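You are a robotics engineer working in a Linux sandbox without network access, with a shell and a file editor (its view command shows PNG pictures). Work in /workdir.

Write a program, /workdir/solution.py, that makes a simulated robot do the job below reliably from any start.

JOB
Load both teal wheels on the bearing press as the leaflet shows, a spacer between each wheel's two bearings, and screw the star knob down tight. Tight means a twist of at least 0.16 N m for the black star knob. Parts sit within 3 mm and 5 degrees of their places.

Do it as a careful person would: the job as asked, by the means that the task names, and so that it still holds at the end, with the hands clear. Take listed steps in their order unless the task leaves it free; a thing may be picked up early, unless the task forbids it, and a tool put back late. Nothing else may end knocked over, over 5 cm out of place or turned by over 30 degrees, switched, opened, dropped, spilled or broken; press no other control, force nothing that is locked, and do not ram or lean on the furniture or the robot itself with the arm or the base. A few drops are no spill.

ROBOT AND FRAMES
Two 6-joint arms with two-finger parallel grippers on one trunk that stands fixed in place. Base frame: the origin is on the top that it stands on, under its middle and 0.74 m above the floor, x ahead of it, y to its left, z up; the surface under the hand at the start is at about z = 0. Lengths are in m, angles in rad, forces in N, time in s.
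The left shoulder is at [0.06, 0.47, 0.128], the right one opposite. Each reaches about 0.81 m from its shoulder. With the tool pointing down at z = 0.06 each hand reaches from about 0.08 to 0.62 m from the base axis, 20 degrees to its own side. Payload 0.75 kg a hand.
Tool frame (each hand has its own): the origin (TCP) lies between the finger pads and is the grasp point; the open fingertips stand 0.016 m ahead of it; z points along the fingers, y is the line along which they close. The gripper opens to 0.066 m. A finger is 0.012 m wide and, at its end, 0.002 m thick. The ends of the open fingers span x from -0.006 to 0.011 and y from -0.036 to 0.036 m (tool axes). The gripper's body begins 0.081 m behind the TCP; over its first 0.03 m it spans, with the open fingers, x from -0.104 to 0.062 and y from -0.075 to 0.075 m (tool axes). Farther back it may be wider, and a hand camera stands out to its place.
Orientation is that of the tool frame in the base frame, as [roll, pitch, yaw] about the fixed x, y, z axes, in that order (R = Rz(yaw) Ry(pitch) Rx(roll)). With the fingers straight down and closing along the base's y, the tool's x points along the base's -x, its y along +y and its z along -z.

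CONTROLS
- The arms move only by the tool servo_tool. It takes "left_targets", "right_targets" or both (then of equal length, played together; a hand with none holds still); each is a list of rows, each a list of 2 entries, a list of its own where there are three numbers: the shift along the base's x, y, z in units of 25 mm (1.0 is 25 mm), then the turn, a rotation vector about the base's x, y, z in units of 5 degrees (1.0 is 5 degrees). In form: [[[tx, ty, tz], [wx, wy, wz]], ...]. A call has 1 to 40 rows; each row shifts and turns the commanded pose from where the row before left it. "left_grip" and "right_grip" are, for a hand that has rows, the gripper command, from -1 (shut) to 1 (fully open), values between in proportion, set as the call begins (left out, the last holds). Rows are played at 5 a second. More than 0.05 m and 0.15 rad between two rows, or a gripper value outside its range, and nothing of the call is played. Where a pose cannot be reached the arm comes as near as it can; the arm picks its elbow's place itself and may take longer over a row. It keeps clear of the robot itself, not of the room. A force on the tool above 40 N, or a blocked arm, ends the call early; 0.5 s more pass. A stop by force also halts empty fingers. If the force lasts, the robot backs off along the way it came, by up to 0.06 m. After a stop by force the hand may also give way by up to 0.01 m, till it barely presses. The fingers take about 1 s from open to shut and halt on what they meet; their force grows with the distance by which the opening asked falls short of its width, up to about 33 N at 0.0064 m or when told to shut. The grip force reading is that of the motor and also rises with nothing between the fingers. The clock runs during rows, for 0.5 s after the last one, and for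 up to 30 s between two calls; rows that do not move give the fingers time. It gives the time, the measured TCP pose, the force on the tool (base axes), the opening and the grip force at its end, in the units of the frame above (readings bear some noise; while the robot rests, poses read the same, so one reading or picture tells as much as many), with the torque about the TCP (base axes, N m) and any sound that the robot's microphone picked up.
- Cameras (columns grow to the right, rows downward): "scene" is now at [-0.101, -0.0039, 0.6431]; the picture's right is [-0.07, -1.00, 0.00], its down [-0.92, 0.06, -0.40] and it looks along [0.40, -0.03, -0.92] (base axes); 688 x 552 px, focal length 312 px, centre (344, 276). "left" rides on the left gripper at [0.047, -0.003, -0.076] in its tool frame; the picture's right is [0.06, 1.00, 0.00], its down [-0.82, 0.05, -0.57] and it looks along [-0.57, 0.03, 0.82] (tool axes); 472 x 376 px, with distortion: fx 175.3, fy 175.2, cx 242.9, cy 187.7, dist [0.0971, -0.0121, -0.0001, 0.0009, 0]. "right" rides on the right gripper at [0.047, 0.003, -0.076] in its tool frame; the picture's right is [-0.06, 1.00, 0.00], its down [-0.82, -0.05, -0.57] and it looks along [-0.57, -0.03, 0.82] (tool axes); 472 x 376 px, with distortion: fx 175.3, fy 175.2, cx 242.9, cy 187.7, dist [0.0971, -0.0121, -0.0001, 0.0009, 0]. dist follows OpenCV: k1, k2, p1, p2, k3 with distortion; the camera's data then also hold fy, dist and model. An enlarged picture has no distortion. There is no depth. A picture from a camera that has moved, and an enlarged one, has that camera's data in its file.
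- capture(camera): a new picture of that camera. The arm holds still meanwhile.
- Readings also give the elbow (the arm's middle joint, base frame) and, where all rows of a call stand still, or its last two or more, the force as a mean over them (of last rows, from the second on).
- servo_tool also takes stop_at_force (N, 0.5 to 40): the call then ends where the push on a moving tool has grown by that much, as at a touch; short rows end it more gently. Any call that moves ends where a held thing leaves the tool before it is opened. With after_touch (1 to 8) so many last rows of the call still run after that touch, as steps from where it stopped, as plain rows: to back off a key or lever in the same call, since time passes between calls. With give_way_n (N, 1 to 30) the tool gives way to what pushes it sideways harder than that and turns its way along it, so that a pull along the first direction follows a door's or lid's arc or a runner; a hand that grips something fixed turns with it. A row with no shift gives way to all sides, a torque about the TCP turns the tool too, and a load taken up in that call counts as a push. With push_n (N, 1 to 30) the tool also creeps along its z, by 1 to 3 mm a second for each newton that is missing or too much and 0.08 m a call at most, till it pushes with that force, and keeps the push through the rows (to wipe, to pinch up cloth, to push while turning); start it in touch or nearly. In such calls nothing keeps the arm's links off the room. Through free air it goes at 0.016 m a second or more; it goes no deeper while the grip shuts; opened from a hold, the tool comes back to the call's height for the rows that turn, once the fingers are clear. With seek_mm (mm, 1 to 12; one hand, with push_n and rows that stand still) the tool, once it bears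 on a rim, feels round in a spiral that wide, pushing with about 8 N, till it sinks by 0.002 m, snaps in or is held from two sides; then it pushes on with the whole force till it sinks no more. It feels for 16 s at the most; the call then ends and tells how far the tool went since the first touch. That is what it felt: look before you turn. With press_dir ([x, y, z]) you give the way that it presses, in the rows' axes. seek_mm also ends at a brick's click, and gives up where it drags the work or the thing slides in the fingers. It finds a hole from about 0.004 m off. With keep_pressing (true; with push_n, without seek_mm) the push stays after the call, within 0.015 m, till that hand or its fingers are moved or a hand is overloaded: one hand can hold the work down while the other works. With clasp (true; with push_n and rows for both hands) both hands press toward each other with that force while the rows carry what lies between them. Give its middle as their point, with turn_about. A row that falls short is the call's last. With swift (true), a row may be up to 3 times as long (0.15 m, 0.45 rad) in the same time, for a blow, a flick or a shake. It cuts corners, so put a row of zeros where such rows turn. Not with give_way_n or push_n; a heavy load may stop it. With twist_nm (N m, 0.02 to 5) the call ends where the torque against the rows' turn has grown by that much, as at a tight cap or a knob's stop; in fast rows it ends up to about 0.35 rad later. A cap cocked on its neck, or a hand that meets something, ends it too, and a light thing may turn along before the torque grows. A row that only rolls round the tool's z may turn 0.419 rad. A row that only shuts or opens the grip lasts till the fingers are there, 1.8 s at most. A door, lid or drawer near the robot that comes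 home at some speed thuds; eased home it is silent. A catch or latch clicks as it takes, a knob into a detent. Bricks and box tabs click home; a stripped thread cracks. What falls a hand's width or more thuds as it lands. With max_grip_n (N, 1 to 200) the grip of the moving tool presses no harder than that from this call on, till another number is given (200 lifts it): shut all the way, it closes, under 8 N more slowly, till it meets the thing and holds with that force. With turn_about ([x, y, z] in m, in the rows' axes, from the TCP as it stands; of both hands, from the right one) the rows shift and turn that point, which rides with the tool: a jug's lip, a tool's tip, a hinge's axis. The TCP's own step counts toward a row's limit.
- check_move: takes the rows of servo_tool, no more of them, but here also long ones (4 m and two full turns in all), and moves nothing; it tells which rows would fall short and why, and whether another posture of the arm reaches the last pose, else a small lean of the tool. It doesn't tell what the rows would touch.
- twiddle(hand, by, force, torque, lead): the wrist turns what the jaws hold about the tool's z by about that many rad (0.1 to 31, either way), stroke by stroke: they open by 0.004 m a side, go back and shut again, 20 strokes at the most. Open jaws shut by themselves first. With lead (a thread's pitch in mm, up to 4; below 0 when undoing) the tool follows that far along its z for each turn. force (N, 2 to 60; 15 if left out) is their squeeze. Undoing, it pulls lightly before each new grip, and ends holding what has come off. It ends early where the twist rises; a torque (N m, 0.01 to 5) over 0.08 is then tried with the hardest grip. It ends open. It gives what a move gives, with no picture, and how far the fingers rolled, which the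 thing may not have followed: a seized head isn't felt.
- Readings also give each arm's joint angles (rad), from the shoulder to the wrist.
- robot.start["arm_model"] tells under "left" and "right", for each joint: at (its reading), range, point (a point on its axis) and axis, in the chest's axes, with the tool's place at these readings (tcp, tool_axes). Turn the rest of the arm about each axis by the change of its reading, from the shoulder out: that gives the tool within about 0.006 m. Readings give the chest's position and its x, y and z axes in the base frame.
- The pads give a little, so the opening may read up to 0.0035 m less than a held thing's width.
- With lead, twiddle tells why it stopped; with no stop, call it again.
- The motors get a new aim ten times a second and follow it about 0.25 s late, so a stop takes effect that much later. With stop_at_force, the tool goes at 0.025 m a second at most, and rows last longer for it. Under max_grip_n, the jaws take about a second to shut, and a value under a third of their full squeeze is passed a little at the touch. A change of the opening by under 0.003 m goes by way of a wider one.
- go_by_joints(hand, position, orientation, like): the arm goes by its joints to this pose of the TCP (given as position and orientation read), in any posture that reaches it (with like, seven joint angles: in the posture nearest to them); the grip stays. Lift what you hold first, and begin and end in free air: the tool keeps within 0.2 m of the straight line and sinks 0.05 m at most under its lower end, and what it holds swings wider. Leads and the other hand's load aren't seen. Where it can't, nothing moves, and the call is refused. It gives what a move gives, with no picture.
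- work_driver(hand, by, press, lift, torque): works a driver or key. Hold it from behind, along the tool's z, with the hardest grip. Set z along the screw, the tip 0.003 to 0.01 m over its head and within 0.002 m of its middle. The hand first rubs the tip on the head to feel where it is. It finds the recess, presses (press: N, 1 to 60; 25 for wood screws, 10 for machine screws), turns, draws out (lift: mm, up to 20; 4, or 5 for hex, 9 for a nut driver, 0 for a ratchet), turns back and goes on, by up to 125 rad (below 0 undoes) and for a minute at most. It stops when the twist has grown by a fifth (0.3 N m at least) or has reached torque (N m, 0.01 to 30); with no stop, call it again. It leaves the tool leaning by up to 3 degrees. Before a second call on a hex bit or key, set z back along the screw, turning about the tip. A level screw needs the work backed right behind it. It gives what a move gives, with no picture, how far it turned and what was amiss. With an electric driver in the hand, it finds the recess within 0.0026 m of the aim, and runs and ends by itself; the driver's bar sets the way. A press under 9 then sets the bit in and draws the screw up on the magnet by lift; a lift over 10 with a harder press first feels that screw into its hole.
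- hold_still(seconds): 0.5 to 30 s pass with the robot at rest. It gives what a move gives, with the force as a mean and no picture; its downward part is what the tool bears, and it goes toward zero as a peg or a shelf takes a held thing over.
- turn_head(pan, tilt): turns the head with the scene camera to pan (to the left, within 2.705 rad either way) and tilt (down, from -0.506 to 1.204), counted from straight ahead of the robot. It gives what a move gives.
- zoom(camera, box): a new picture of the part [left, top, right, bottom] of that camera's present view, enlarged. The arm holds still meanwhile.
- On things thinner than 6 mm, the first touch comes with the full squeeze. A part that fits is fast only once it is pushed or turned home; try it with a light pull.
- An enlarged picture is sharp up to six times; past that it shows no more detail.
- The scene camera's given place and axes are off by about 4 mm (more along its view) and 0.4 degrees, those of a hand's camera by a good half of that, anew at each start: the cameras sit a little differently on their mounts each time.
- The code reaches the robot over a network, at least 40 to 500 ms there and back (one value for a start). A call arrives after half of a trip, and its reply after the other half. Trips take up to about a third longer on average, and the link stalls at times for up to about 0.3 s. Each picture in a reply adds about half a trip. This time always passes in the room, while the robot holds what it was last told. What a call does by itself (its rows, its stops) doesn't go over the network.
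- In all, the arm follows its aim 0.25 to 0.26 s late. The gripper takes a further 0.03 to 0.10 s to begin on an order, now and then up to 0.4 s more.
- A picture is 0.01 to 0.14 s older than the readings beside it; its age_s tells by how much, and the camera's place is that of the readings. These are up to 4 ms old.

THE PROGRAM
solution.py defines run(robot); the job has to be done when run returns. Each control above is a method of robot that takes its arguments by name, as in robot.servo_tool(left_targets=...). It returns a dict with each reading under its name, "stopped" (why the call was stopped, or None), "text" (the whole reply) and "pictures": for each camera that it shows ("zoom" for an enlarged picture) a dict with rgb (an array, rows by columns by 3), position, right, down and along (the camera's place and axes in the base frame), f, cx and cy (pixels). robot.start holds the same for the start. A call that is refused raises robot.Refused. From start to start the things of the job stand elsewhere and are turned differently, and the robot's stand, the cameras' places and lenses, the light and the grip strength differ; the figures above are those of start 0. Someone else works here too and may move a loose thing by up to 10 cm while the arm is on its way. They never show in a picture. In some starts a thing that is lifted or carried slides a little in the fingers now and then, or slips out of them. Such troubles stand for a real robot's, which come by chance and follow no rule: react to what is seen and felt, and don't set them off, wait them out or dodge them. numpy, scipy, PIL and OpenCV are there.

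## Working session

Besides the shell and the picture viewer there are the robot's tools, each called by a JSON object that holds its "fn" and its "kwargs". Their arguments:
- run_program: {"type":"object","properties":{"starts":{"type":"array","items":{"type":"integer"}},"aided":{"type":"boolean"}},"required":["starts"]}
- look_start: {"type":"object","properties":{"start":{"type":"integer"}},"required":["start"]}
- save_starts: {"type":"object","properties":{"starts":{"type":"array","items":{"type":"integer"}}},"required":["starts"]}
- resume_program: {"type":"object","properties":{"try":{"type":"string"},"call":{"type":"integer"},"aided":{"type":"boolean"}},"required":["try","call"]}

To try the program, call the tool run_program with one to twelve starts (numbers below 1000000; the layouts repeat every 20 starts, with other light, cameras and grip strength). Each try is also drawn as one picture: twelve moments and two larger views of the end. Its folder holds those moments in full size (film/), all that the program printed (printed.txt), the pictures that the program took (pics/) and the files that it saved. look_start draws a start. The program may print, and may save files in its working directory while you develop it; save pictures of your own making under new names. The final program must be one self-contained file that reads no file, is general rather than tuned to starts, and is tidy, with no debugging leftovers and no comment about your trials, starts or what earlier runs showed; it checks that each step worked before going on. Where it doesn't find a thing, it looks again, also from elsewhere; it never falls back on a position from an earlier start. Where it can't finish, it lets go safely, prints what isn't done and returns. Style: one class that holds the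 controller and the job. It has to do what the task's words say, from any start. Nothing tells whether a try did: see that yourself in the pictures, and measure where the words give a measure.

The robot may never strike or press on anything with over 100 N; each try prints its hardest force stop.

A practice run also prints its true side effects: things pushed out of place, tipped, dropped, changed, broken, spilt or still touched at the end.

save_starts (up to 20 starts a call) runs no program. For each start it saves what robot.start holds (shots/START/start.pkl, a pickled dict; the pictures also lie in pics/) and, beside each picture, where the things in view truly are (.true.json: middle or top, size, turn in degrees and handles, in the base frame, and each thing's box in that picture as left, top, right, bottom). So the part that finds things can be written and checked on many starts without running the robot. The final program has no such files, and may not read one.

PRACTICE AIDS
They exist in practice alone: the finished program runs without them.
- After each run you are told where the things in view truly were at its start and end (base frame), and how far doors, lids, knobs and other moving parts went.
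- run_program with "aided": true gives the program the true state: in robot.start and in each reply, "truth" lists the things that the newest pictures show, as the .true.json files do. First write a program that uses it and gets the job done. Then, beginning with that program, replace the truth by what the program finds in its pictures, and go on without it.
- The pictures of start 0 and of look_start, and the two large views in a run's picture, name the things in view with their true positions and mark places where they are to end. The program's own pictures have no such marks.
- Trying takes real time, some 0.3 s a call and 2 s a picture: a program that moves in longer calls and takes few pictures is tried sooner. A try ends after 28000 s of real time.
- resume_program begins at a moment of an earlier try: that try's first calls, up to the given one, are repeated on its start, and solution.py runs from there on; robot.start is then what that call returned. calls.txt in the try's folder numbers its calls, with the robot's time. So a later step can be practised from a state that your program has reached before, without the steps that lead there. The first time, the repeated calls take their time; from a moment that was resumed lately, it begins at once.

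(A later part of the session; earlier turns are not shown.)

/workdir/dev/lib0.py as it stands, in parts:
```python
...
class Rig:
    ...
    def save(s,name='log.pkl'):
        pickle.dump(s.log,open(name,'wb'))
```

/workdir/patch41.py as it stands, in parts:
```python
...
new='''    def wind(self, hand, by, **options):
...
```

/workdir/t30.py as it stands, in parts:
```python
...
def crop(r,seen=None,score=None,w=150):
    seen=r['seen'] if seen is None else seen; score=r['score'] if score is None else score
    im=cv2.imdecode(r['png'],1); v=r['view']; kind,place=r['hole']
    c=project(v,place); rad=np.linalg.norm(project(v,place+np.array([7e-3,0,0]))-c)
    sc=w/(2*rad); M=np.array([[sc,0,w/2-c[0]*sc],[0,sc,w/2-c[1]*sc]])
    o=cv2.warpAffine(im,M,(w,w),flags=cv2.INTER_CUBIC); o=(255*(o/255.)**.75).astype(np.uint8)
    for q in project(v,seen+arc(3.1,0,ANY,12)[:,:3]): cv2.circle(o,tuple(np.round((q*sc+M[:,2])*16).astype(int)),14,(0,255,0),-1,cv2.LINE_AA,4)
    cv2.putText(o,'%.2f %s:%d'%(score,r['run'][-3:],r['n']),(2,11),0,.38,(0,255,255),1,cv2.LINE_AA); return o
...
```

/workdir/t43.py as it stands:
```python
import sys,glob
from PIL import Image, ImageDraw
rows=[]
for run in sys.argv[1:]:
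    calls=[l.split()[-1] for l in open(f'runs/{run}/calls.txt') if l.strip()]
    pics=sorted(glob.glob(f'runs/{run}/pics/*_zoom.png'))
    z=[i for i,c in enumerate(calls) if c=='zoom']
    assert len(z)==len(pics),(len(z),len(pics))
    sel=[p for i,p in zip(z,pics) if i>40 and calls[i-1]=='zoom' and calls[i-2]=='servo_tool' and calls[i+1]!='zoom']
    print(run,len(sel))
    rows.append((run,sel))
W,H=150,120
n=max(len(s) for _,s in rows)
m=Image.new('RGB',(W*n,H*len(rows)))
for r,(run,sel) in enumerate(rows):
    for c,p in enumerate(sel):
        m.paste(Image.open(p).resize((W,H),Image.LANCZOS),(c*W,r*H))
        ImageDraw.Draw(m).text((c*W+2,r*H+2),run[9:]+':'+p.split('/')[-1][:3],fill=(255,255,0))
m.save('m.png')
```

View /workdir/m.png

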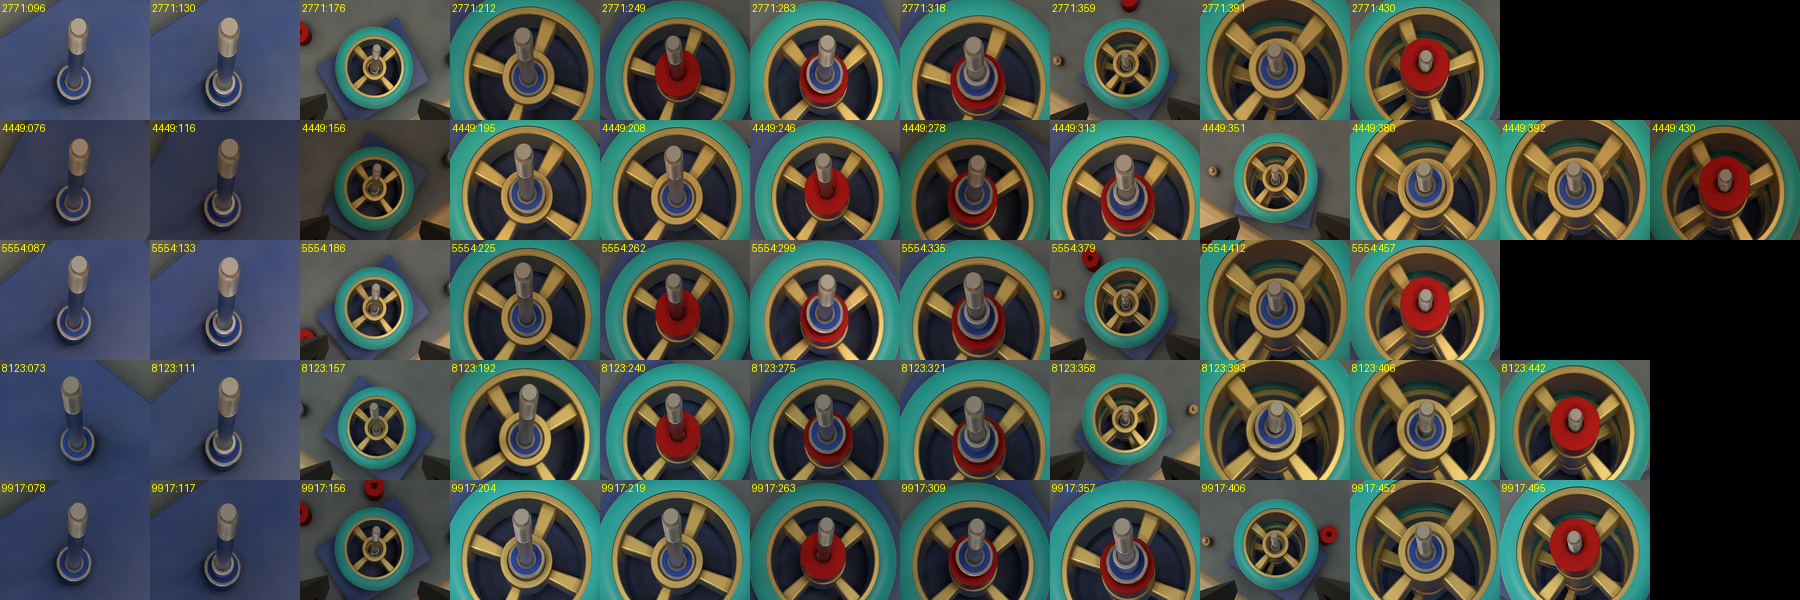

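{"fn": "run_program", "kwargs": {"starts": [1360,6684,7428,3093,8859]}}

```text
start 1360: the program ran to its end; ended at 1062 s after 572 calls; force stops 0; side effects: none; picture: runs/050_start1360/film.png
truly, at the start (base frame, m): bearing press middle [0.251, -0.02, 0.071], turned -90.0 degrees; blue sealed bearing middle [0.206, 0.11, 0.026], turned -90.0 degrees; bearing spacer middle [0.206, 0.23, 0.027], turned -90.0 degrees; teal stunt wheel middle [0.331, 0.19, 0.042], turned -90.0 degrees; blue sealed bearing middle [0.206, 0.17, 0.026], turned -90.0 degrees; red press drift middle [0.179, 0.271, 0.019], turned -61.0 degrees; blue sealed bearing middle [0.206, -0.15, 0.026], turned -90.0 degrees; bearing spacer middle [0.206, -0.27, 0.027], turned -90.0 degrees; teal stunt wheel middle [0.331, -0.23, 0.042], turned -90.0 degrees; blue sealed bearing middle [0.206, -0.21, 0.026], turned -90.0 degrees; red press drift middle [0.108, -0.29, 0.007], turned 45.0 degrees; black star knob middle [0.281, -0.34, 0.026], turned -90.0 degrees; wheel press kit board middle [0.311, -0.02, 0.018], turned -90.0 degrees; wheel press leaflet middle [0.582, -0.056, 0.133], turned -91.0 degrees
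truly, at the end (base frame, m): bearing press middle [0.251, -0.02, 0.071], turned -90.0 degrees; blue sealed bearing middle [0.251, -0.02, 0.1], turned -85.0 degrees; bearing spacer middle [0.251, -0.02, 0.092], turned -96.0 degrees; teal stunt wheel middle [0.25, -0.02, 0.092], turned -129.0 degrees; blue sealed bearing middle [0.251, -0.02, 0.062], turned -93.0 degrees; red press drift middle [0.251, -0.02, 0.073], turned 121.0 degrees; blue sealed bearing middle [0.251, -0.02, 0.083], turned -90.0 degrees; teal stunt wheel middle [0.251, -0.02, 0.054], turned -51.0 degrees; blue sealed bearing middle [0.251, -0.02, 0.045], turned -85.0 degrees; red press drift middle [0.251, -0.02, 0.111], turned 110.0 degrees; black star knob middle [0.251, -0.02, 0.127], turned -15.0 degrees; lube dropper middle [0.326, 0.51, 0.039], turned 90.0 degrees; threadlock dropper middle [0.326, -0.56, 0.039], turned 90.0 degrees; teal stunt peg middle [0.416, 0.51, 0.025], turned 90.0 degrees; paste pot middle [0.226, 0.515, 0.021], turned -100.0 degrees; purple stunt peg middle [0.416, -0.56, 0.025], turned 90.0 degrees
Step 5: the arm was stopped on its way.
Step 5: the drift doesn't show where it should be.
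Both wheels are loaded and the knob is tight.

start 6684: the program ran to its end; ended at 1076 s after 515 calls; force stops 0; side effects: none; picture: runs/050_start6684/film.png
truly, at the start (base frame, m): bearing press middle [0.251, -0.02, 0.071], turned -90.0 degrees; blue sealed bearing middle [0.206, 0.11, 0.026], turned -90.0 degrees; bearing spacer middle [0.206, 0.23, 0.027], turned -90.0 degrees; teal stunt wheel middle [0.331, 0.19, 0.042], turned -90.0 degrees; blue sealed bearing middle [0.206, 0.17, 0.026], turned -90.0 degrees; red press drift middle [0.343, 0.3, 0.019], turned -92.0 degrees; blue sealed bearing middle [0.206, -0.15, 0.026], turned -90.0 degrees; bearing spacer middle [0.206, -0.27, 0.027], turned -90.0 degrees; teal stunt wheel middle [0.331, -0.23, 0.042], turned -90.0 degrees; blue sealed bearing middle [0.206, -0.21, 0.026], turned -90.0 degrees; red press drift middle [0.122, -0.329, 0.007], turned 157.0 degrees; black star knob middle [0.297, -0.348, 0.023], turned -151.0 degrees; wheel press kit board middle [0.311, -0.02, 0.018], turned -90.0 degrees; wheel press leaflet middle [0.576, -0.02, 0.133], turned -90.0 degrees
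truly, at the end (base frame, m): bearing press middle [0.251, -0.02, 0.071], turned -90.0 degrees; blue sealed bearing middle [0.251, -0.02, 0.1], turned -63.0 degrees; bearing spacer middle [0.251, -0.02, 0.054], turned -94.0 degrees; teal stunt wheel middle [0.251, -0.02, 0.092], turned -130.0 degrees; blue sealed bearing middle [0.251, -0.02, 0.062], turned -91.0 degrees; red press drift middle [0.251, -0.02, 0.111], turned -159.0 degrees; blue sealed bearing middle [0.251, -0.02, 0.083], turned -86.0 degrees; bearing spacer middle [0.251, -0.02, 0.092], turned -54.0 degrees; teal stunt wheel middle [0.251, -0.02, 0.054], turned -50.0 degrees; blue sealed bearing middle [0.251, -0.02, 0.045], turned -78.0 degrees; red press drift middle [0.251, -0.02, 0.073], turned -111.0 degrees; black star knob middle [0.251, -0.02, 0.127], turned -71.0 degrees; lube dropper middle [0.326, 0.51, 0.039], turned 90.0 degrees; threadlock dropper middle [0.326, -0.56, 0.039], turned 90.0 degrees; teal stunt peg middle [0.416, 0.51, 0.025], turned 90.0 degrees; paste pot middle [0.226, 0.515, 0.021], turned -100.0 degrees
Step 9: the bearing doesn't show where it should be.
Step 9: the bearing doesn't show where it should be.
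Both wheels are loaded and the knob is tight.

start 7428: the program ran to its end; ended at 1147 s after 564 calls; force stops 0; side effects: none; picture: runs/050_start7428/film.png
truly, at the start (base frame, m): bearing press middle [0.246, 0.012, 0.071], turned -90.0 degrees; blue sealed bearing middle [0.202, 0.143, 0.026], turned -90.0 degrees; bearing spacer middle [0.203, 0.263, 0.027], turned -91.0 degrees; teal stunt wheel middle [0.328, 0.222, 0.042], turned -90.0 degrees; blue sealed bearing middle [0.203, 0.203, 0.026], turned -90.0 degrees; red press drift middle [0.222, 0.368, 0.019], turned 151.0 degrees; blue sealed bearing middle [0.2, -0.117, 0.026], turned -90.0 degrees; bearing spacer middle [0.199, -0.237, 0.027], turned -91.0 degrees; teal stunt wheel middle [0.324, -0.198, 0.042], turned -90.0 degrees; blue sealed bearing middle [0.199, -0.177, 0.026], turned -90.0 degrees; red press drift middle [0.183, -0.347, 0.019], turned -153.0 degrees; black star knob middle [0.273, -0.308, 0.026], turned -90.0 degrees; wheel press kit board middle [0.306, 0.012, 0.018], turned -90.0 degrees; wheel press leaflet middle [0.576, 0.03, 0.133], turned -90.0 degrees; threadlock dropper middle [0.326, -0.51, 0.039], turned 90.0 degrees; grease pot middle [0.226, -0.505, 0.023], turned -100.0 degrees
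truly, at the end (base frame, m): bearing press middle [0.246, 0.013, 0.071], turned -90.0 degrees; blue sealed bearing middle [0.246, 0.012, 0.083], turned -89.0 degrees; bearing spacer middle [0.246, 0.013, 0.054], turned -96.0 degrees; teal stunt wheel middle [0.245, 0.013, 0.054], turned -134.0 degrees; blue sealed bearing middle [0.246, 0.013, 0.045], turned -89.0 degrees; red press drift middle [0.246, 0.013, 0.073], turned 56.0 degrees; blue sealed bearing middle [0.246, 0.013, 0.1], turned -92.0 degrees; teal stunt wheel middle [0.246, 0.012, 0.092], turned -50.0 degrees; blue sealed bearing middle [0.246, 0.013, 0.062], turned -89.0 degrees; red press drift middle [0.246, 0.012, 0.111], turned 71.0 degrees; black star knob middle [0.246, 0.013, 0.127], turned -15.0 degrees; threadlock dropper middle [0.326, -0.51, 0.039], turned 90.0 degrees; purple stunt peg middle [0.416, -0.51, 0.025], turned 90.0 degrees; grease pot middle [0.226, -0.505, 0.023], turned -100.0 degrees; lube dropper middle [0.326, 0.56, 0.039], turned 90.0 degrees; teal stunt peg middle [0.416, 0.56, 0.025], turned 90.0 degrees
Both wheels are loaded and the knob is tight.

start 3093: the program ran to its end; ended at 945 s after 497 calls; force stops 0; side effects: none; picture: runs/050_start3093/film.png
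truly, at the start (base frame, m): bearing press middle [0.251, -0.02, 0.071], turned -90.0 degrees; blue sealed bearing middle [0.206, 0.11, 0.026], turned -90.0 degrees; bearing spacer middle [0.206, 0.23, 0.027], turned -90.0 degrees; teal stunt wheel middle [0.331, 0.19, 0.042], turned -90.0 degrees; blue sealed bearing middle [0.206, 0.17, 0.026], turned -90.0 degrees; red press drift middle [0.371, 0.102, 0.019], turned 171.0 degrees; blue sealed bearing middle [0.206, -0.15, 0.026], turned -90.0 degrees; bearing spacer middle [0.206, -0.27, 0.027], turned -90.0 degrees; teal stunt wheel middle [0.331, -0.23, 0.042], turned -90.0 degrees; blue sealed bearing middle [0.206, -0.21, 0.026], turned -90.0 degrees; red press drift middle [0.128, -0.148, 0.007], turned 29.0 degrees; black star knob middle [0.281, -0.34, 0.026], turned -90.0 degrees; wheel press kit board middle [0.311, -0.02, 0.018], turned -90.0 degrees; wheel press leaflet middle [0.586, 0.007, 0.133], turned -90.0 degrees; threadlock dropper middle [0.326, -0.56, 0.039], turned 90.0 degrees
truly, at the end (base frame, m): bearing press middle [0.251, -0.02, 0.071], turned -90.0 degrees; blue sealed bearing middle [0.251, -0.02, 0.1], turned -89.0 degrees; bearing spacer middle [0.251, -0.02, 0.054], turned -88.0 degrees; teal stunt wheel middle [0.251, -0.019, 0.092], turned -133.0 degrees; blue sealed bearing middle [0.251, -0.02, 0.062], turned -95.0 degrees; red press drift middle [0.251, -0.02, 0.111], turned 138.0 degrees; blue sealed bearing middle [0.251, -0.02, 0.083], turned -89.0 degrees; teal stunt wheel middle [0.251, -0.019, 0.054], turned -50.0 degrees; blue sealed bearing middle [0.251, -0.02, 0.045], turned -72.0 degrees; red press drift middle [0.251, -0.019, 0.073], turned 19.0 degrees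; black star knob middle [0.251, -0.02, 0.127], turned -24.0 degrees; lube dropper middle [0.326, 0.51, 0.039], turned 90.0 degrees; threadlock dropper middle [0.326, -0.56, 0.039], turned 90.0 degrees; teal stunt peg middle [0.416, 0.51, 0.025], turned 90.0 degrees; paste pot middle [0.226, 0.515, 0.021], turned -100.0 degrees; purple stunt peg middle [0.416, -0.56, 0.025], turned 90.0 degrees
Both wheels are loaded and the knob is tight.

start 8859: the program ran to its end; ended at 1103 s after 553 calls; force stops 0; side effects: none; picture: runs/050_start8859/film.png
truly, at the start (base frame, m): bearing press middle [0.29, 0.028, 0.071], turned -90.0 degrees; blue sealed bearing middle [0.244, 0.158, 0.026], turned -90.0 degrees; bearing spacer middle [0.243, 0.278, 0.027], turned -90.0 degrees; teal stunt wheel middle [0.368, 0.238, 0.042], turned -90.0 degrees; blue sealed bearing middle [0.244, 0.218, 0.026], turned -90.0 degrees; red press drift middle [0.227, 0.434, 0.019], turned -100.0 degrees; blue sealed bearing middle [0.245, -0.102, 0.026], turned -90.0 degrees; bearing spacer middle [0.246, -0.222, 0.027], turned -90.0 degrees; teal stunt wheel middle [0.371, -0.182, 0.042], turned -90.0 degrees; blue sealed bearing middle [0.246, -0.162, 0.026], turned -90.0 degrees; red press drift middle [0.243, -0.351, 0.019], turned -127.0 degrees; black star knob middle [0.322, -0.292, 0.026], turned -90.0 degrees; wheel press kit board middle [0.35, 0.028, 0.018], turned -90.0 degrees; wheel press leaflet middle [0.626, 0.032, 0.133], turned -90.0 degrees; grease pot middle [0.276, -0.505, 0.023], turned -100.0 degrees; threadlock dropper middle [0.376, -0.51, 0.039], turned 90.0 degrees
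truly, at the end (base frame, m): bearing press middle [0.29, 0.028, 0.071], turned -90.0 degrees; blue sealed bearing middle [0.29, 0.028, 0.083], turned -103.0 degrees; bearing spacer middle [0.29, 0.028, 0.054], turned -92.0 degrees; teal stunt wheel middle [0.29, 0.028, 0.054], turned -125.0 degrees; blue sealed bearing middle [0.29, 0.028, 0.045], turned -103.0 degrees; red press drift middle [0.29, 0.028, 0.111], turned 117.0 degrees; blue sealed bearing middle [0.29, 0.028, 0.1], turned -74.0 degrees; teal stunt wheel middle [0.29, 0.028, 0.092], turned -53.0 degrees; blue sealed bearing middle [0.29, 0.028, 0.062], turned -80.0 degrees; red press drift middle [0.289, 0.028, 0.073], turned 126.0 degrees; black star knob middle [0.29, 0.028, 0.127], turned -22.0 degrees; threadlock dropper middle [0.376, -0.51, 0.039], turned 90.0 degrees; grease pot middle [0.276, -0.505, 0.023], turned -100.0 degrees; lube dropper middle [0.376, 0.56, 0.039], turned 90.0 degrees; paste pot middle [0.276, 0.565, 0.021], turned -100.0 degrees; purple stunt peg middle [0.466, -0.51, 0.025], turned 90.0 degrees
Step 5: the hand was stopped as it rose.
Both wheels are loaded and the knob is tight.
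```

```bash
cd /workdir && python3 t43.py $(cd runs; ls -d 050*)
```

```text
050_start1360 12
050_start3093 10
050_start6684 11
050_start7428 11
050_start8859 12
```

View /workdir/m.png

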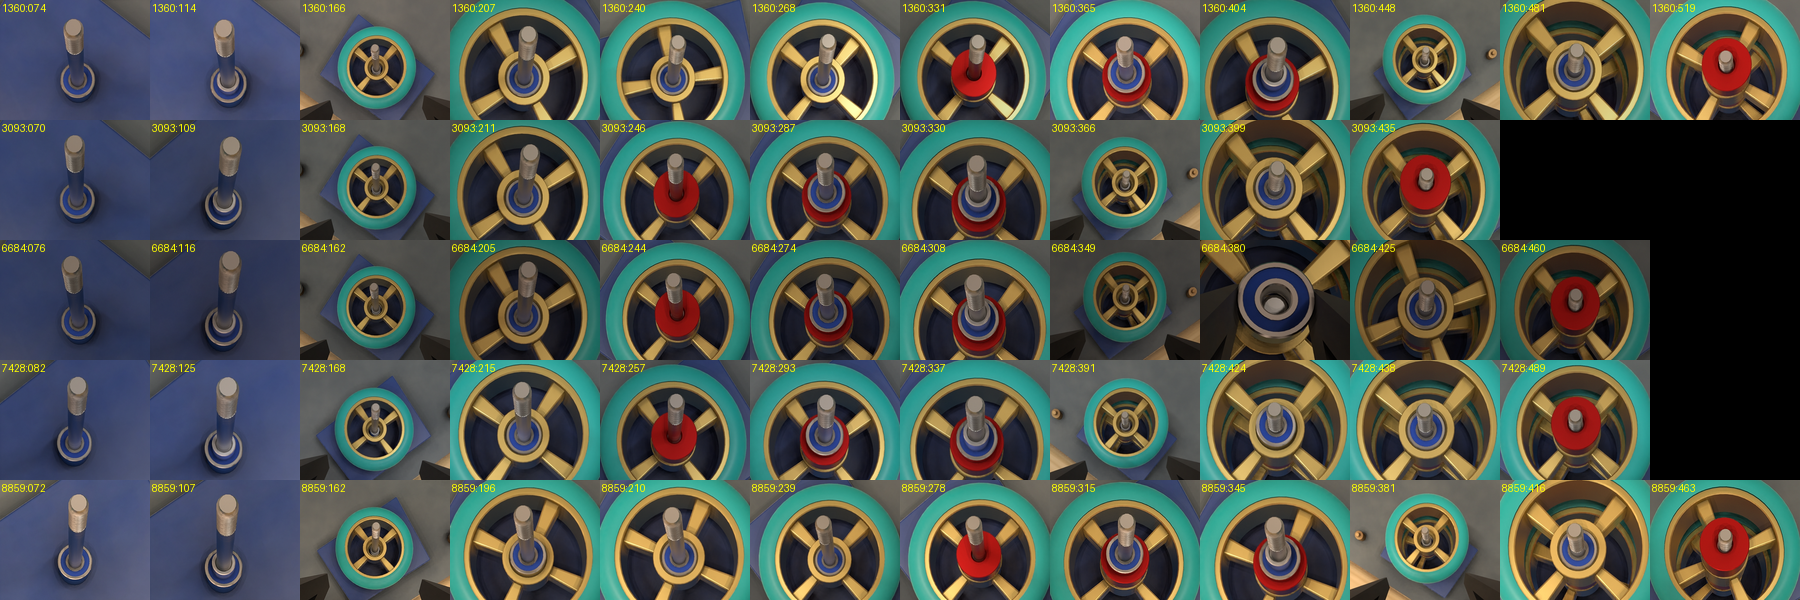

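```bash
cd /workdir && cat > t44.py <<'E'
import sys,glob
from PIL import Image, ImageDraw
cols,W=int(sys.argv[1]),int(sys.argv[2]); H=W*4//5
rows=[]
for a in sys.argv[3:]:
    run,lo,hi=a.split(':')
    s=[p for p in sorted(glob.glob(f'runs/{run}/pics/*.png')) if int(lo)<=int(p.split('/')[-1][:3])<=int(hi)]
    s=[p for p in s if p.endswith('scene.png') or Image.open(p).size[0]<600]
    rows+=[(run,s[i:i+cols]) for i in range(0,len(s),cols)]
m=Image.new('RGB',(W*cols,H*len(rows)))
for r,(run,sel) in enumerate(rows):
    for c,p in enumerate(sel):
        im=Image.open(p)
        if p.endswith('scene.png'): im=im.crop((160,170,520,458))
        m.paste(im.resize((W,H),Image.LANCZOS),(c*W,r*H))
        ImageDraw.Draw(m).text((c*W+2,r*H+2),run[9:]+':'+p.split('/')[-1][:3],fill=(255,255,0))
m.save('m.png'); print(m.size)
E
python3 t44.py 8 220 050_start1360:208:300 050_start8859:211:256 050_start6684:370:412
```

```text
(1760, 1232)
```

View /workdir/m.png

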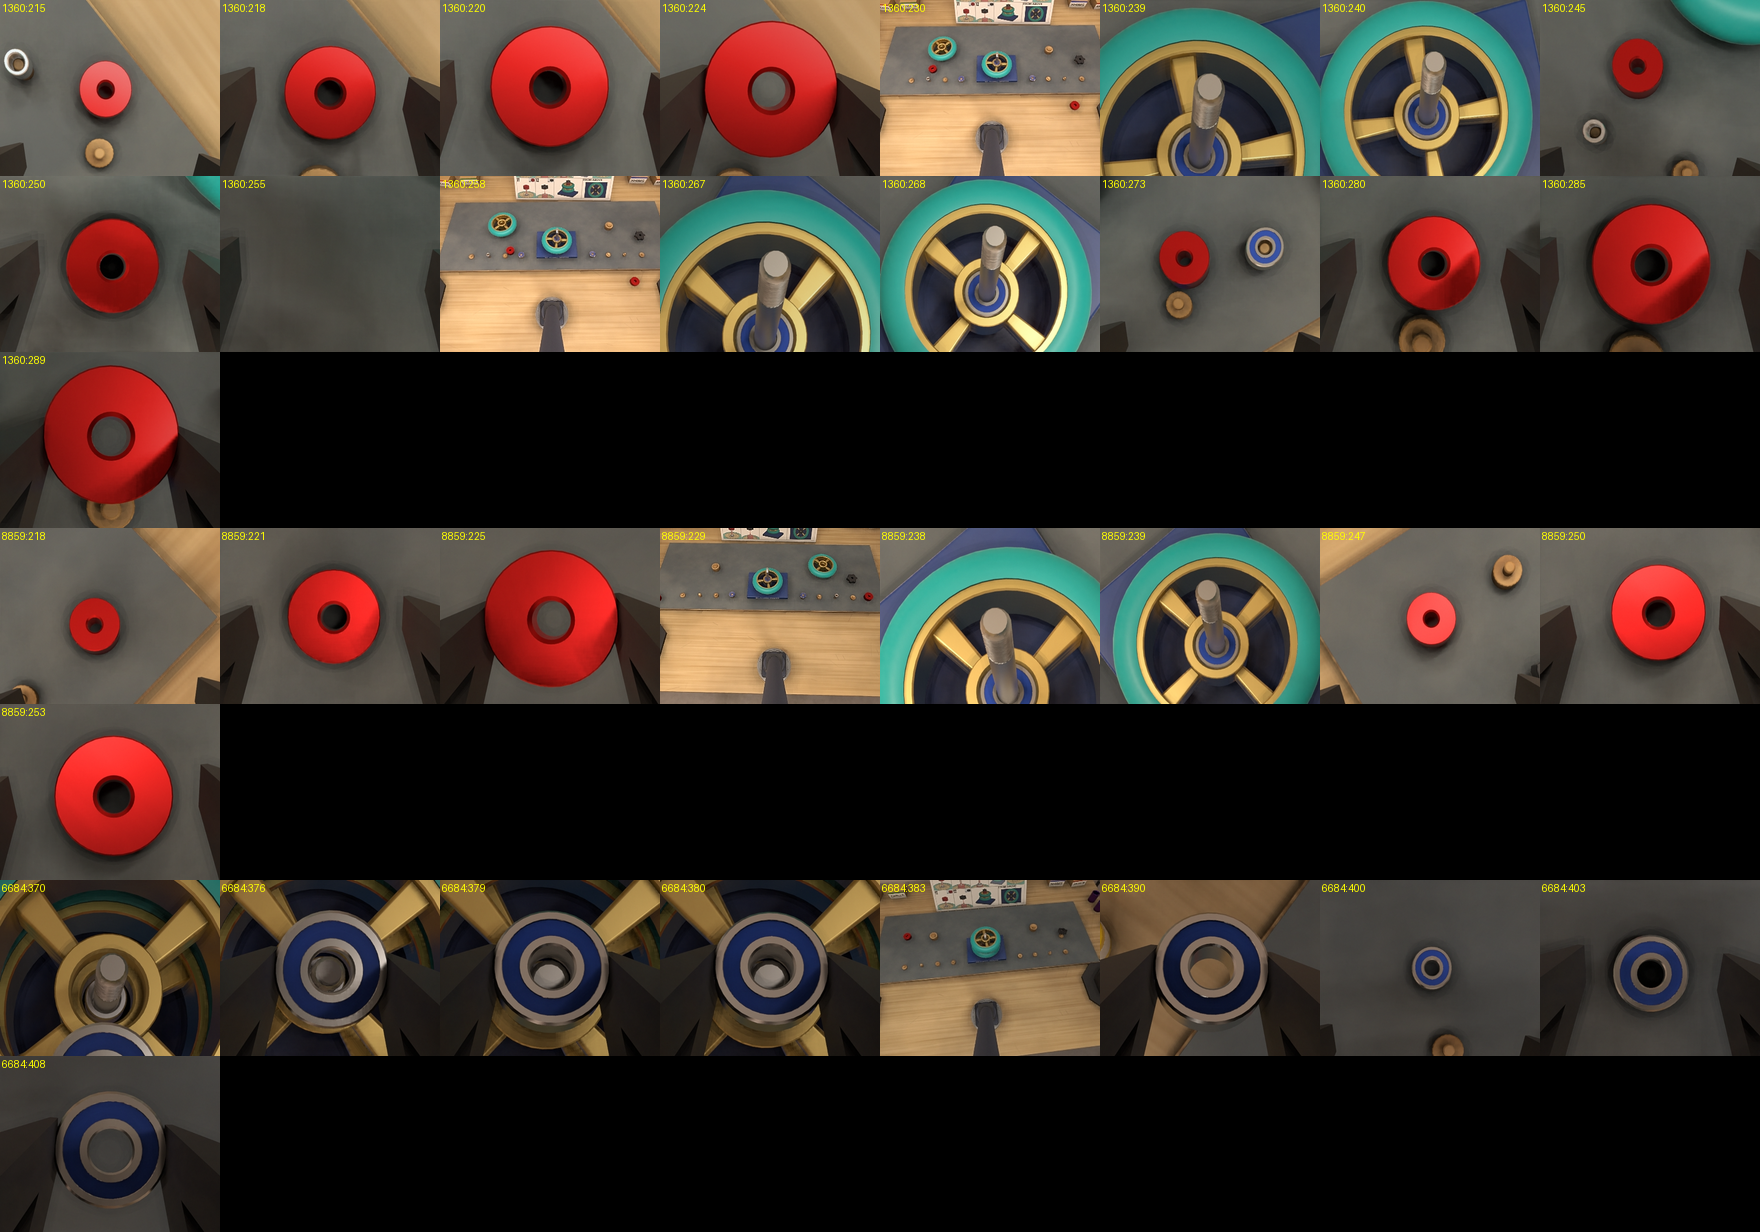

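{"fn": "run_program", "kwargs": {"starts": [2205,4726,6132,7575,9238]}}

```text
start 2205: the program ran to its end; ended at 998 s after 536 calls; force stops 0; side effects: none; picture: runs/051_start2205/film.png
truly, at the start (base frame, m): bearing press middle [0.251, -0.02, 0.071], turned -90.0 degrees; blue sealed bearing middle [0.206, 0.11, 0.026], turned -90.0 degrees; bearing spacer middle [0.206, 0.23, 0.027], turned -90.0 degrees; teal stunt wheel middle [0.331, 0.19, 0.042], turned -90.0 degrees; blue sealed bearing middle [0.206, 0.17, 0.026], turned -90.0 degrees; red press drift middle [0.108, -0.001, 0.007], turned 120.0 degrees; blue sealed bearing middle [0.206, -0.15, 0.026], turned -90.0 degrees; teal stunt wheel middle [0.331, -0.23, 0.042], turned -90.0 degrees; blue sealed bearing middle [0.206, -0.21, 0.026], turned -90.0 degrees; red press drift middle [0.198, -0.413, 0.019], turned -21.0 degrees; black star knob middle [0.281, -0.34, 0.026], turned -90.0 degrees; wheel press kit board middle [0.311, -0.02, 0.018], turned -90.0 degrees; wheel press leaflet middle [0.576, -0.02, 0.133], turned -90.0 degrees; threadlock dropper middle [0.326, -0.56, 0.039], turned 90.0 degrees; purple stunt peg middle [0.416, -0.56, 0.025], turned 90.0 degrees; grease pot middle [0.226, -0.555, 0.023], turned -100.0 degrees
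truly, at the end (base frame, m): bearing press middle [0.251, -0.02, 0.071], turned -90.0 degrees; blue sealed bearing middle [0.251, -0.02, 0.1], turned -89.0 degrees; bearing spacer middle [0.251, -0.02, 0.092], turned -98.0 degrees; teal stunt wheel middle [0.251, -0.02, 0.092], turned -131.0 degrees; blue sealed bearing middle [0.251, -0.02, 0.062], turned -87.0 degrees; red press drift middle [0.251, -0.02, 0.111], turned 59.0 degrees; blue sealed bearing middle [0.251, -0.02, 0.083], turned -93.0 degrees; teal stunt wheel middle [0.251, -0.02, 0.054], turned -51.0 degrees; blue sealed bearing middle [0.251, -0.02, 0.045], turned -74.0 degrees; red press drift middle [0.251, -0.02, 0.073], turned 129.0 degrees; black star knob middle [0.251, -0.02, 0.127], turned -12.0 degrees; lube dropper middle [0.326, 0.51, 0.039], turned 90.0 degrees; threadlock dropper middle [0.326, -0.56, 0.039], turned 90.0 degrees; teal stunt peg middle [0.416, 0.51, 0.025], turned 90.0 degrees; paste pot middle [0.226, 0.515, 0.021], turned -100.0 degrees; purple stunt peg middle [0.416, -0.56, 0.025], turned 90.0 degrees
Both wheels are loaded and the knob is tight.

start 4726: the program ran to its end; ended at 919 s after 455 calls; force stops 0; side effects: none; picture: runs/051_start4726/film.png
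truly, at the start (base frame, m): bearing press middle [0.237, -0.016, 0.071], turned -91.0 degrees; blue sealed bearing middle [0.195, 0.115, 0.026], turned -91.0 degrees; bearing spacer middle [0.197, 0.235, 0.027], turned -91.0 degrees; teal stunt wheel middle [0.321, 0.192, 0.042], turned -91.0 degrees; blue sealed bearing middle [0.196, 0.175, 0.026], turned -91.0 degrees; red press drift middle [0.282, 0.359, 0.019], turned -142.0 degrees; blue sealed bearing middle [0.19, -0.145, 0.026], turned -91.0 degrees; bearing spacer middle [0.187, -0.265, 0.027], turned -91.0 degrees; teal stunt wheel middle [0.313, -0.228, 0.042], turned -91.0 degrees; blue sealed bearing middle [0.189, -0.205, 0.026], turned -91.0 degrees; red press drift middle [0.131, 0.0, 0.015], turned -69.0 degrees; black star knob middle [0.261, -0.337, 0.026], turned -91.0 degrees; wheel press kit board middle [0.297, -0.017, 0.018], turned -91.0 degrees; wheel press leaflet middle [0.579, -0.021, 0.133], turned -89.0 degrees
truly, at the end (base frame, m): bearing press middle [0.237, -0.016, 0.071], turned -91.0 degrees; blue sealed bearing middle [0.237, -0.016, 0.1], turned -90.0 degrees; bearing spacer middle [0.237, -0.016, 0.092], turned -98.0 degrees; teal stunt wheel middle [0.237, -0.016, 0.092], turned -132.0 degrees; blue sealed bearing middle [0.237, -0.016, 0.062], turned -89.0 degrees; red press drift middle [0.237, -0.016, 0.073], turned 161.0 degrees; blue sealed bearing middle [0.237, -0.016, 0.083], turned -91.0 degrees; teal stunt wheel middle [0.237, -0.016, 0.054], turned -50.0 degrees; blue sealed bearing middle [0.237, -0.016, 0.045], turned -92.0 degrees; red press drift middle [0.237, -0.016, 0.111], turned 41.0 degrees; black star knob middle [0.237, -0.016, 0.127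], turned -15.0 degrees; lube dropper middle [0.326, 0.51, 0.039], turned 90.0 degrees; teal stunt peg middle [0.416, 0.51, 0.025], turned 90.0 degrees; threadlock dropper middle [0.326, -0.56, 0.039], turned 90.0 degrees; paste pot middle [0.226, 0.515, 0.021], turned -100.0 degrees; purple stunt peg middle [0.416, -0.56, 0.025], turned 90.0 degrees
Both wheels are loaded and the knob is tight.

start 6132: the program ran to its end; ended at 1071 s after 495 calls; force stops 0; side effects: none; picture: runs/051_start6132/film.png
truly, at the start (base frame, m): bearing press middle [0.243, 0.004, 0.071], turned -90.0 degrees; blue sealed bearing middle [0.199, 0.134, 0.026], turned -90.0 degrees; bearing spacer middle [0.199, 0.254, 0.027], turned -90.0 degrees; teal stunt wheel middle [0.324, 0.213, 0.042], turned -90.0 degrees; blue sealed bearing middle [0.199, 0.194, 0.026], turned -90.0 degrees; red press drift middle [0.127, 0.183, 0.007], turned 83.0 degrees; blue sealed bearing middle [0.197, -0.126, 0.026], turned -90.0 degrees; bearing spacer middle [0.197, -0.246, 0.027], turned -90.0 degrees; teal stunt wheel middle [0.322, -0.207, 0.042], turned -90.0 degrees; blue sealed bearing middle [0.197, -0.186, 0.026], turned -90.0 degrees; red press drift middle [0.15, -0.142, 0.019], turned 168.0 degrees; black star knob middle [0.271, -0.316, 0.026], turned -90.0 degrees; wheel press kit board middle [0.303, 0.003, 0.018], turned -90.0 degrees; wheel press leaflet middle [0.585, -0.054, 0.133], turned -89.0 degrees
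truly, at the end (base frame, m): bearing press middle [0.243, 0.004, 0.071], turned -90.0 degrees; blue sealed bearing middle [0.243, 0.004, 0.083], turned -89.0 degrees; bearing spacer middle [0.243, 0.004, 0.054], turned -110.0 degrees; teal stunt wheel middle [0.243, 0.004, 0.054], turned -129.0 degrees; blue sealed bearing middle [0.243, 0.004, 0.062], turned -94.0 degrees; red press drift middle [0.243, 0.004, 0.111], turned 30.0 degrees; blue sealed bearing middle [0.243, 0.004, 0.1], turned -91.0 degrees; teal stunt wheel middle [0.243, 0.004, 0.092], turned -48.0 degrees; blue sealed bearing middle [0.243, 0.004, 0.045], turned -86.0 degrees; red press drift middle [0.243, 0.004, 0.073], turned 163.0 degrees; black star knob middle [0.243, 0.004, 0.127], turned -17.0 degrees; lube dropper middle [0.326, 0.51, 0.039], turned 90.0 degrees; threadlock dropper middle [0.326, -0.56, 0.039], turned 90.0 degrees; teal stunt peg middle [0.416, 0.51, 0.025], turned 90.0 degrees; paste pot middle [0.226, 0.515, 0.021], turned -100.0 degrees; purple stunt peg middle [0.416, -0.56, 0.025], turned 90.0 degrees
Both wheels are loaded and the knob is tight.

start 7575: the program ran to its end; ended at 806 s after 446 calls; force stops 0; side effects: none; picture: runs/051_start7575/film.png
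truly, at the start (base frame, m): bearing press middle [0.239, 0.015, 0.071], turned -91.0 degrees; blue sealed bearing middle [0.196, 0.146, 0.026], turned -91.0 degrees; bearing spacer middle [0.197, 0.266, 0.027], turned -91.0 degrees; teal stunt wheel middle [0.322, 0.224, 0.042], turned -91.0 degrees; blue sealed bearing middle [0.197, 0.206, 0.026], turned -91.0 degrees; red press drift middle [0.266, 0.324, 0.019], turned -57.0 degrees; blue sealed bearing middle [0.192, -0.114, 0.026], turned -91.0 degrees; teal stunt wheel middle [0.316, -0.196, 0.042], turned -91.0 degrees; blue sealed bearing middle [0.192, -0.174, 0.026], turned -91.0 degrees; red press drift middle [0.332, -0.106, 0.019], turned 84.0 degrees; black star knob middle [0.265, -0.305, 0.026], turned -91.0 degrees; wheel press kit board middle [0.299, 0.014, 0.018], turned -91.0 degrees; wheel press leaflet middle [0.588, -0.007, 0.133], turned -90.0 degrees
truly, at the end (base frame, m): bearing press middle [0.241, 0.013, 0.071], turned -93.0 degrees; bearing spacer middle [0.241, 0.013, 0.092], turned -133.0 degrees; teal stunt wheel middle [0.241, 0.013, 0.054], turned -133.0 degrees; blue sealed bearing middle [0.241, 0.013, 0.045], turned -110.0 degrees; red press drift middle [0.242, 0.013, 0.073], turned -104.0 degrees; teal stunt wheel middle [0.242, 0.012, 0.092], turned -49.0 degrees; red press drift middle [0.242, 0.013, 0.111], turned 83.0 degrees; black star knob middle [0.241, 0.013, 0.127], turned -18.0 degrees; lube dropper middle [0.326, 0.51, 0.039], turned 90.0 degrees; threadlock dropper middle [0.326, -0.56, 0.039], turned 90.0 degrees; teal stunt peg middle [0.416, 0.51, 0.025], turned 90.0 degrees; paste pot middle [0.226, 0.515, 0.021], turned -100.0 degrees; purple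 stunt peg middle [0.416, -0.56, 0.025], turned 90.0 degrees; grease pot middle [0.226, -0.555, 0.023], turned -100.0 degrees; teal stunt peg middle [0.476, 0.52, 0.025], turned 90.0 degrees; purple stunt peg middle [0.476, -0.555, 0.025], turned 90.0 degrees
Both wheels are loaded and the knob is tight.

start 9238: the program ran to its end; ended at 1050 s after 464 calls; force stops 0; side effects: none; picture: runs/051_start9238/film.png
truly, at the start (base frame, m): bearing press middle [0.242, -0.011, 0.071], turned -89.0 degrees; blue sealed bearing middle [0.194, 0.118, 0.026], turned -89.0 degrees; bearing spacer middle [0.192, 0.238, 0.027], turned -89.0 degrees; teal stunt wheel middle [0.318, 0.2, 0.042], turned -89.0 degrees; blue sealed bearing middle [0.193, 0.178, 0.026], turned -89.0 degrees; red press drift middle [0.275, 0.306, 0.019], turned 26.0 degrees; blue sealed bearing middle [0.199, -0.142, 0.026], turned -89.0 degrees; bearing spacer middle [0.201, -0.262, 0.027], turned -89.0 degrees; teal stunt wheel middle [0.326, -0.219, 0.042], turned -89.0 degrees; blue sealed bearing middle [0.2, -0.202, 0.026], turned -89.0 degrees; red press drift middle [0.15, -0.063, 0.019], turned 101.0 degrees; black star knob middle [0.269, -0.312, 0.022], turned 35.0 degrees; wheel press kit board middle [0.302, -0.01, 0.018], turned -89.0 degrees; wheel press leaflet middle [0.588, -0.01, 0.133], turned -91.0 degrees
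truly, at the end (base frame, m): bearing press middle [0.241, -0.011, 0.071], turned -89.0 degrees; blue sealed bearing middle [0.242, -0.011, 0.1], turned -93.0 degrees; bearing spacer middle [0.241, -0.011, 0.092], turned -93.0 degrees; teal stunt wheel middle [0.241, -0.011, 0.092], turned -131.0 degrees; blue sealed bearing middle [0.241, -0.011, 0.062], turned -94.0 degrees; red press drift middle [0.242, -0.011, 0.111], turned -22.0 degrees; blue sealed bearing middle [0.241, -0.011, 0.083], turned -67.0 degrees; teal stunt wheel middle [0.241, -0.011, 0.054], turned -48.0 degrees; blue sealed bearing middle [0.241, -0.011, 0.045], turned -72.0 degrees; red press drift middle [0.242, -0.011, 0.073], turned 96.0 degrees; black star knob middle [0.241, -0.011, 0.127], turned 115.0 degrees; lube dropper middle [0.326, 0.51, 0.039], turned 90.0 degrees; teal stunt peg middle [0.416, 0.51, 0.025], turned 90.0 degrees; threadlock dropper middle [0.326, -0.56, 0.039], turned 90.0 degrees; paste pot middle [0.226, 0.515, 0.021], turned -100.0 degrees; purple stunt peg middle [0.416, -0.56, 0.025], turned 90.0 degrees
Both wheels are loaded and the knob is tight.
```

```bash
cd /workdir && python3 t43.py $(cd runs; ls -d 051*)
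```

```text
051_start2205 10
051_start4726 10
051_start6132 11
051_start7575 10
051_start9238 11
```

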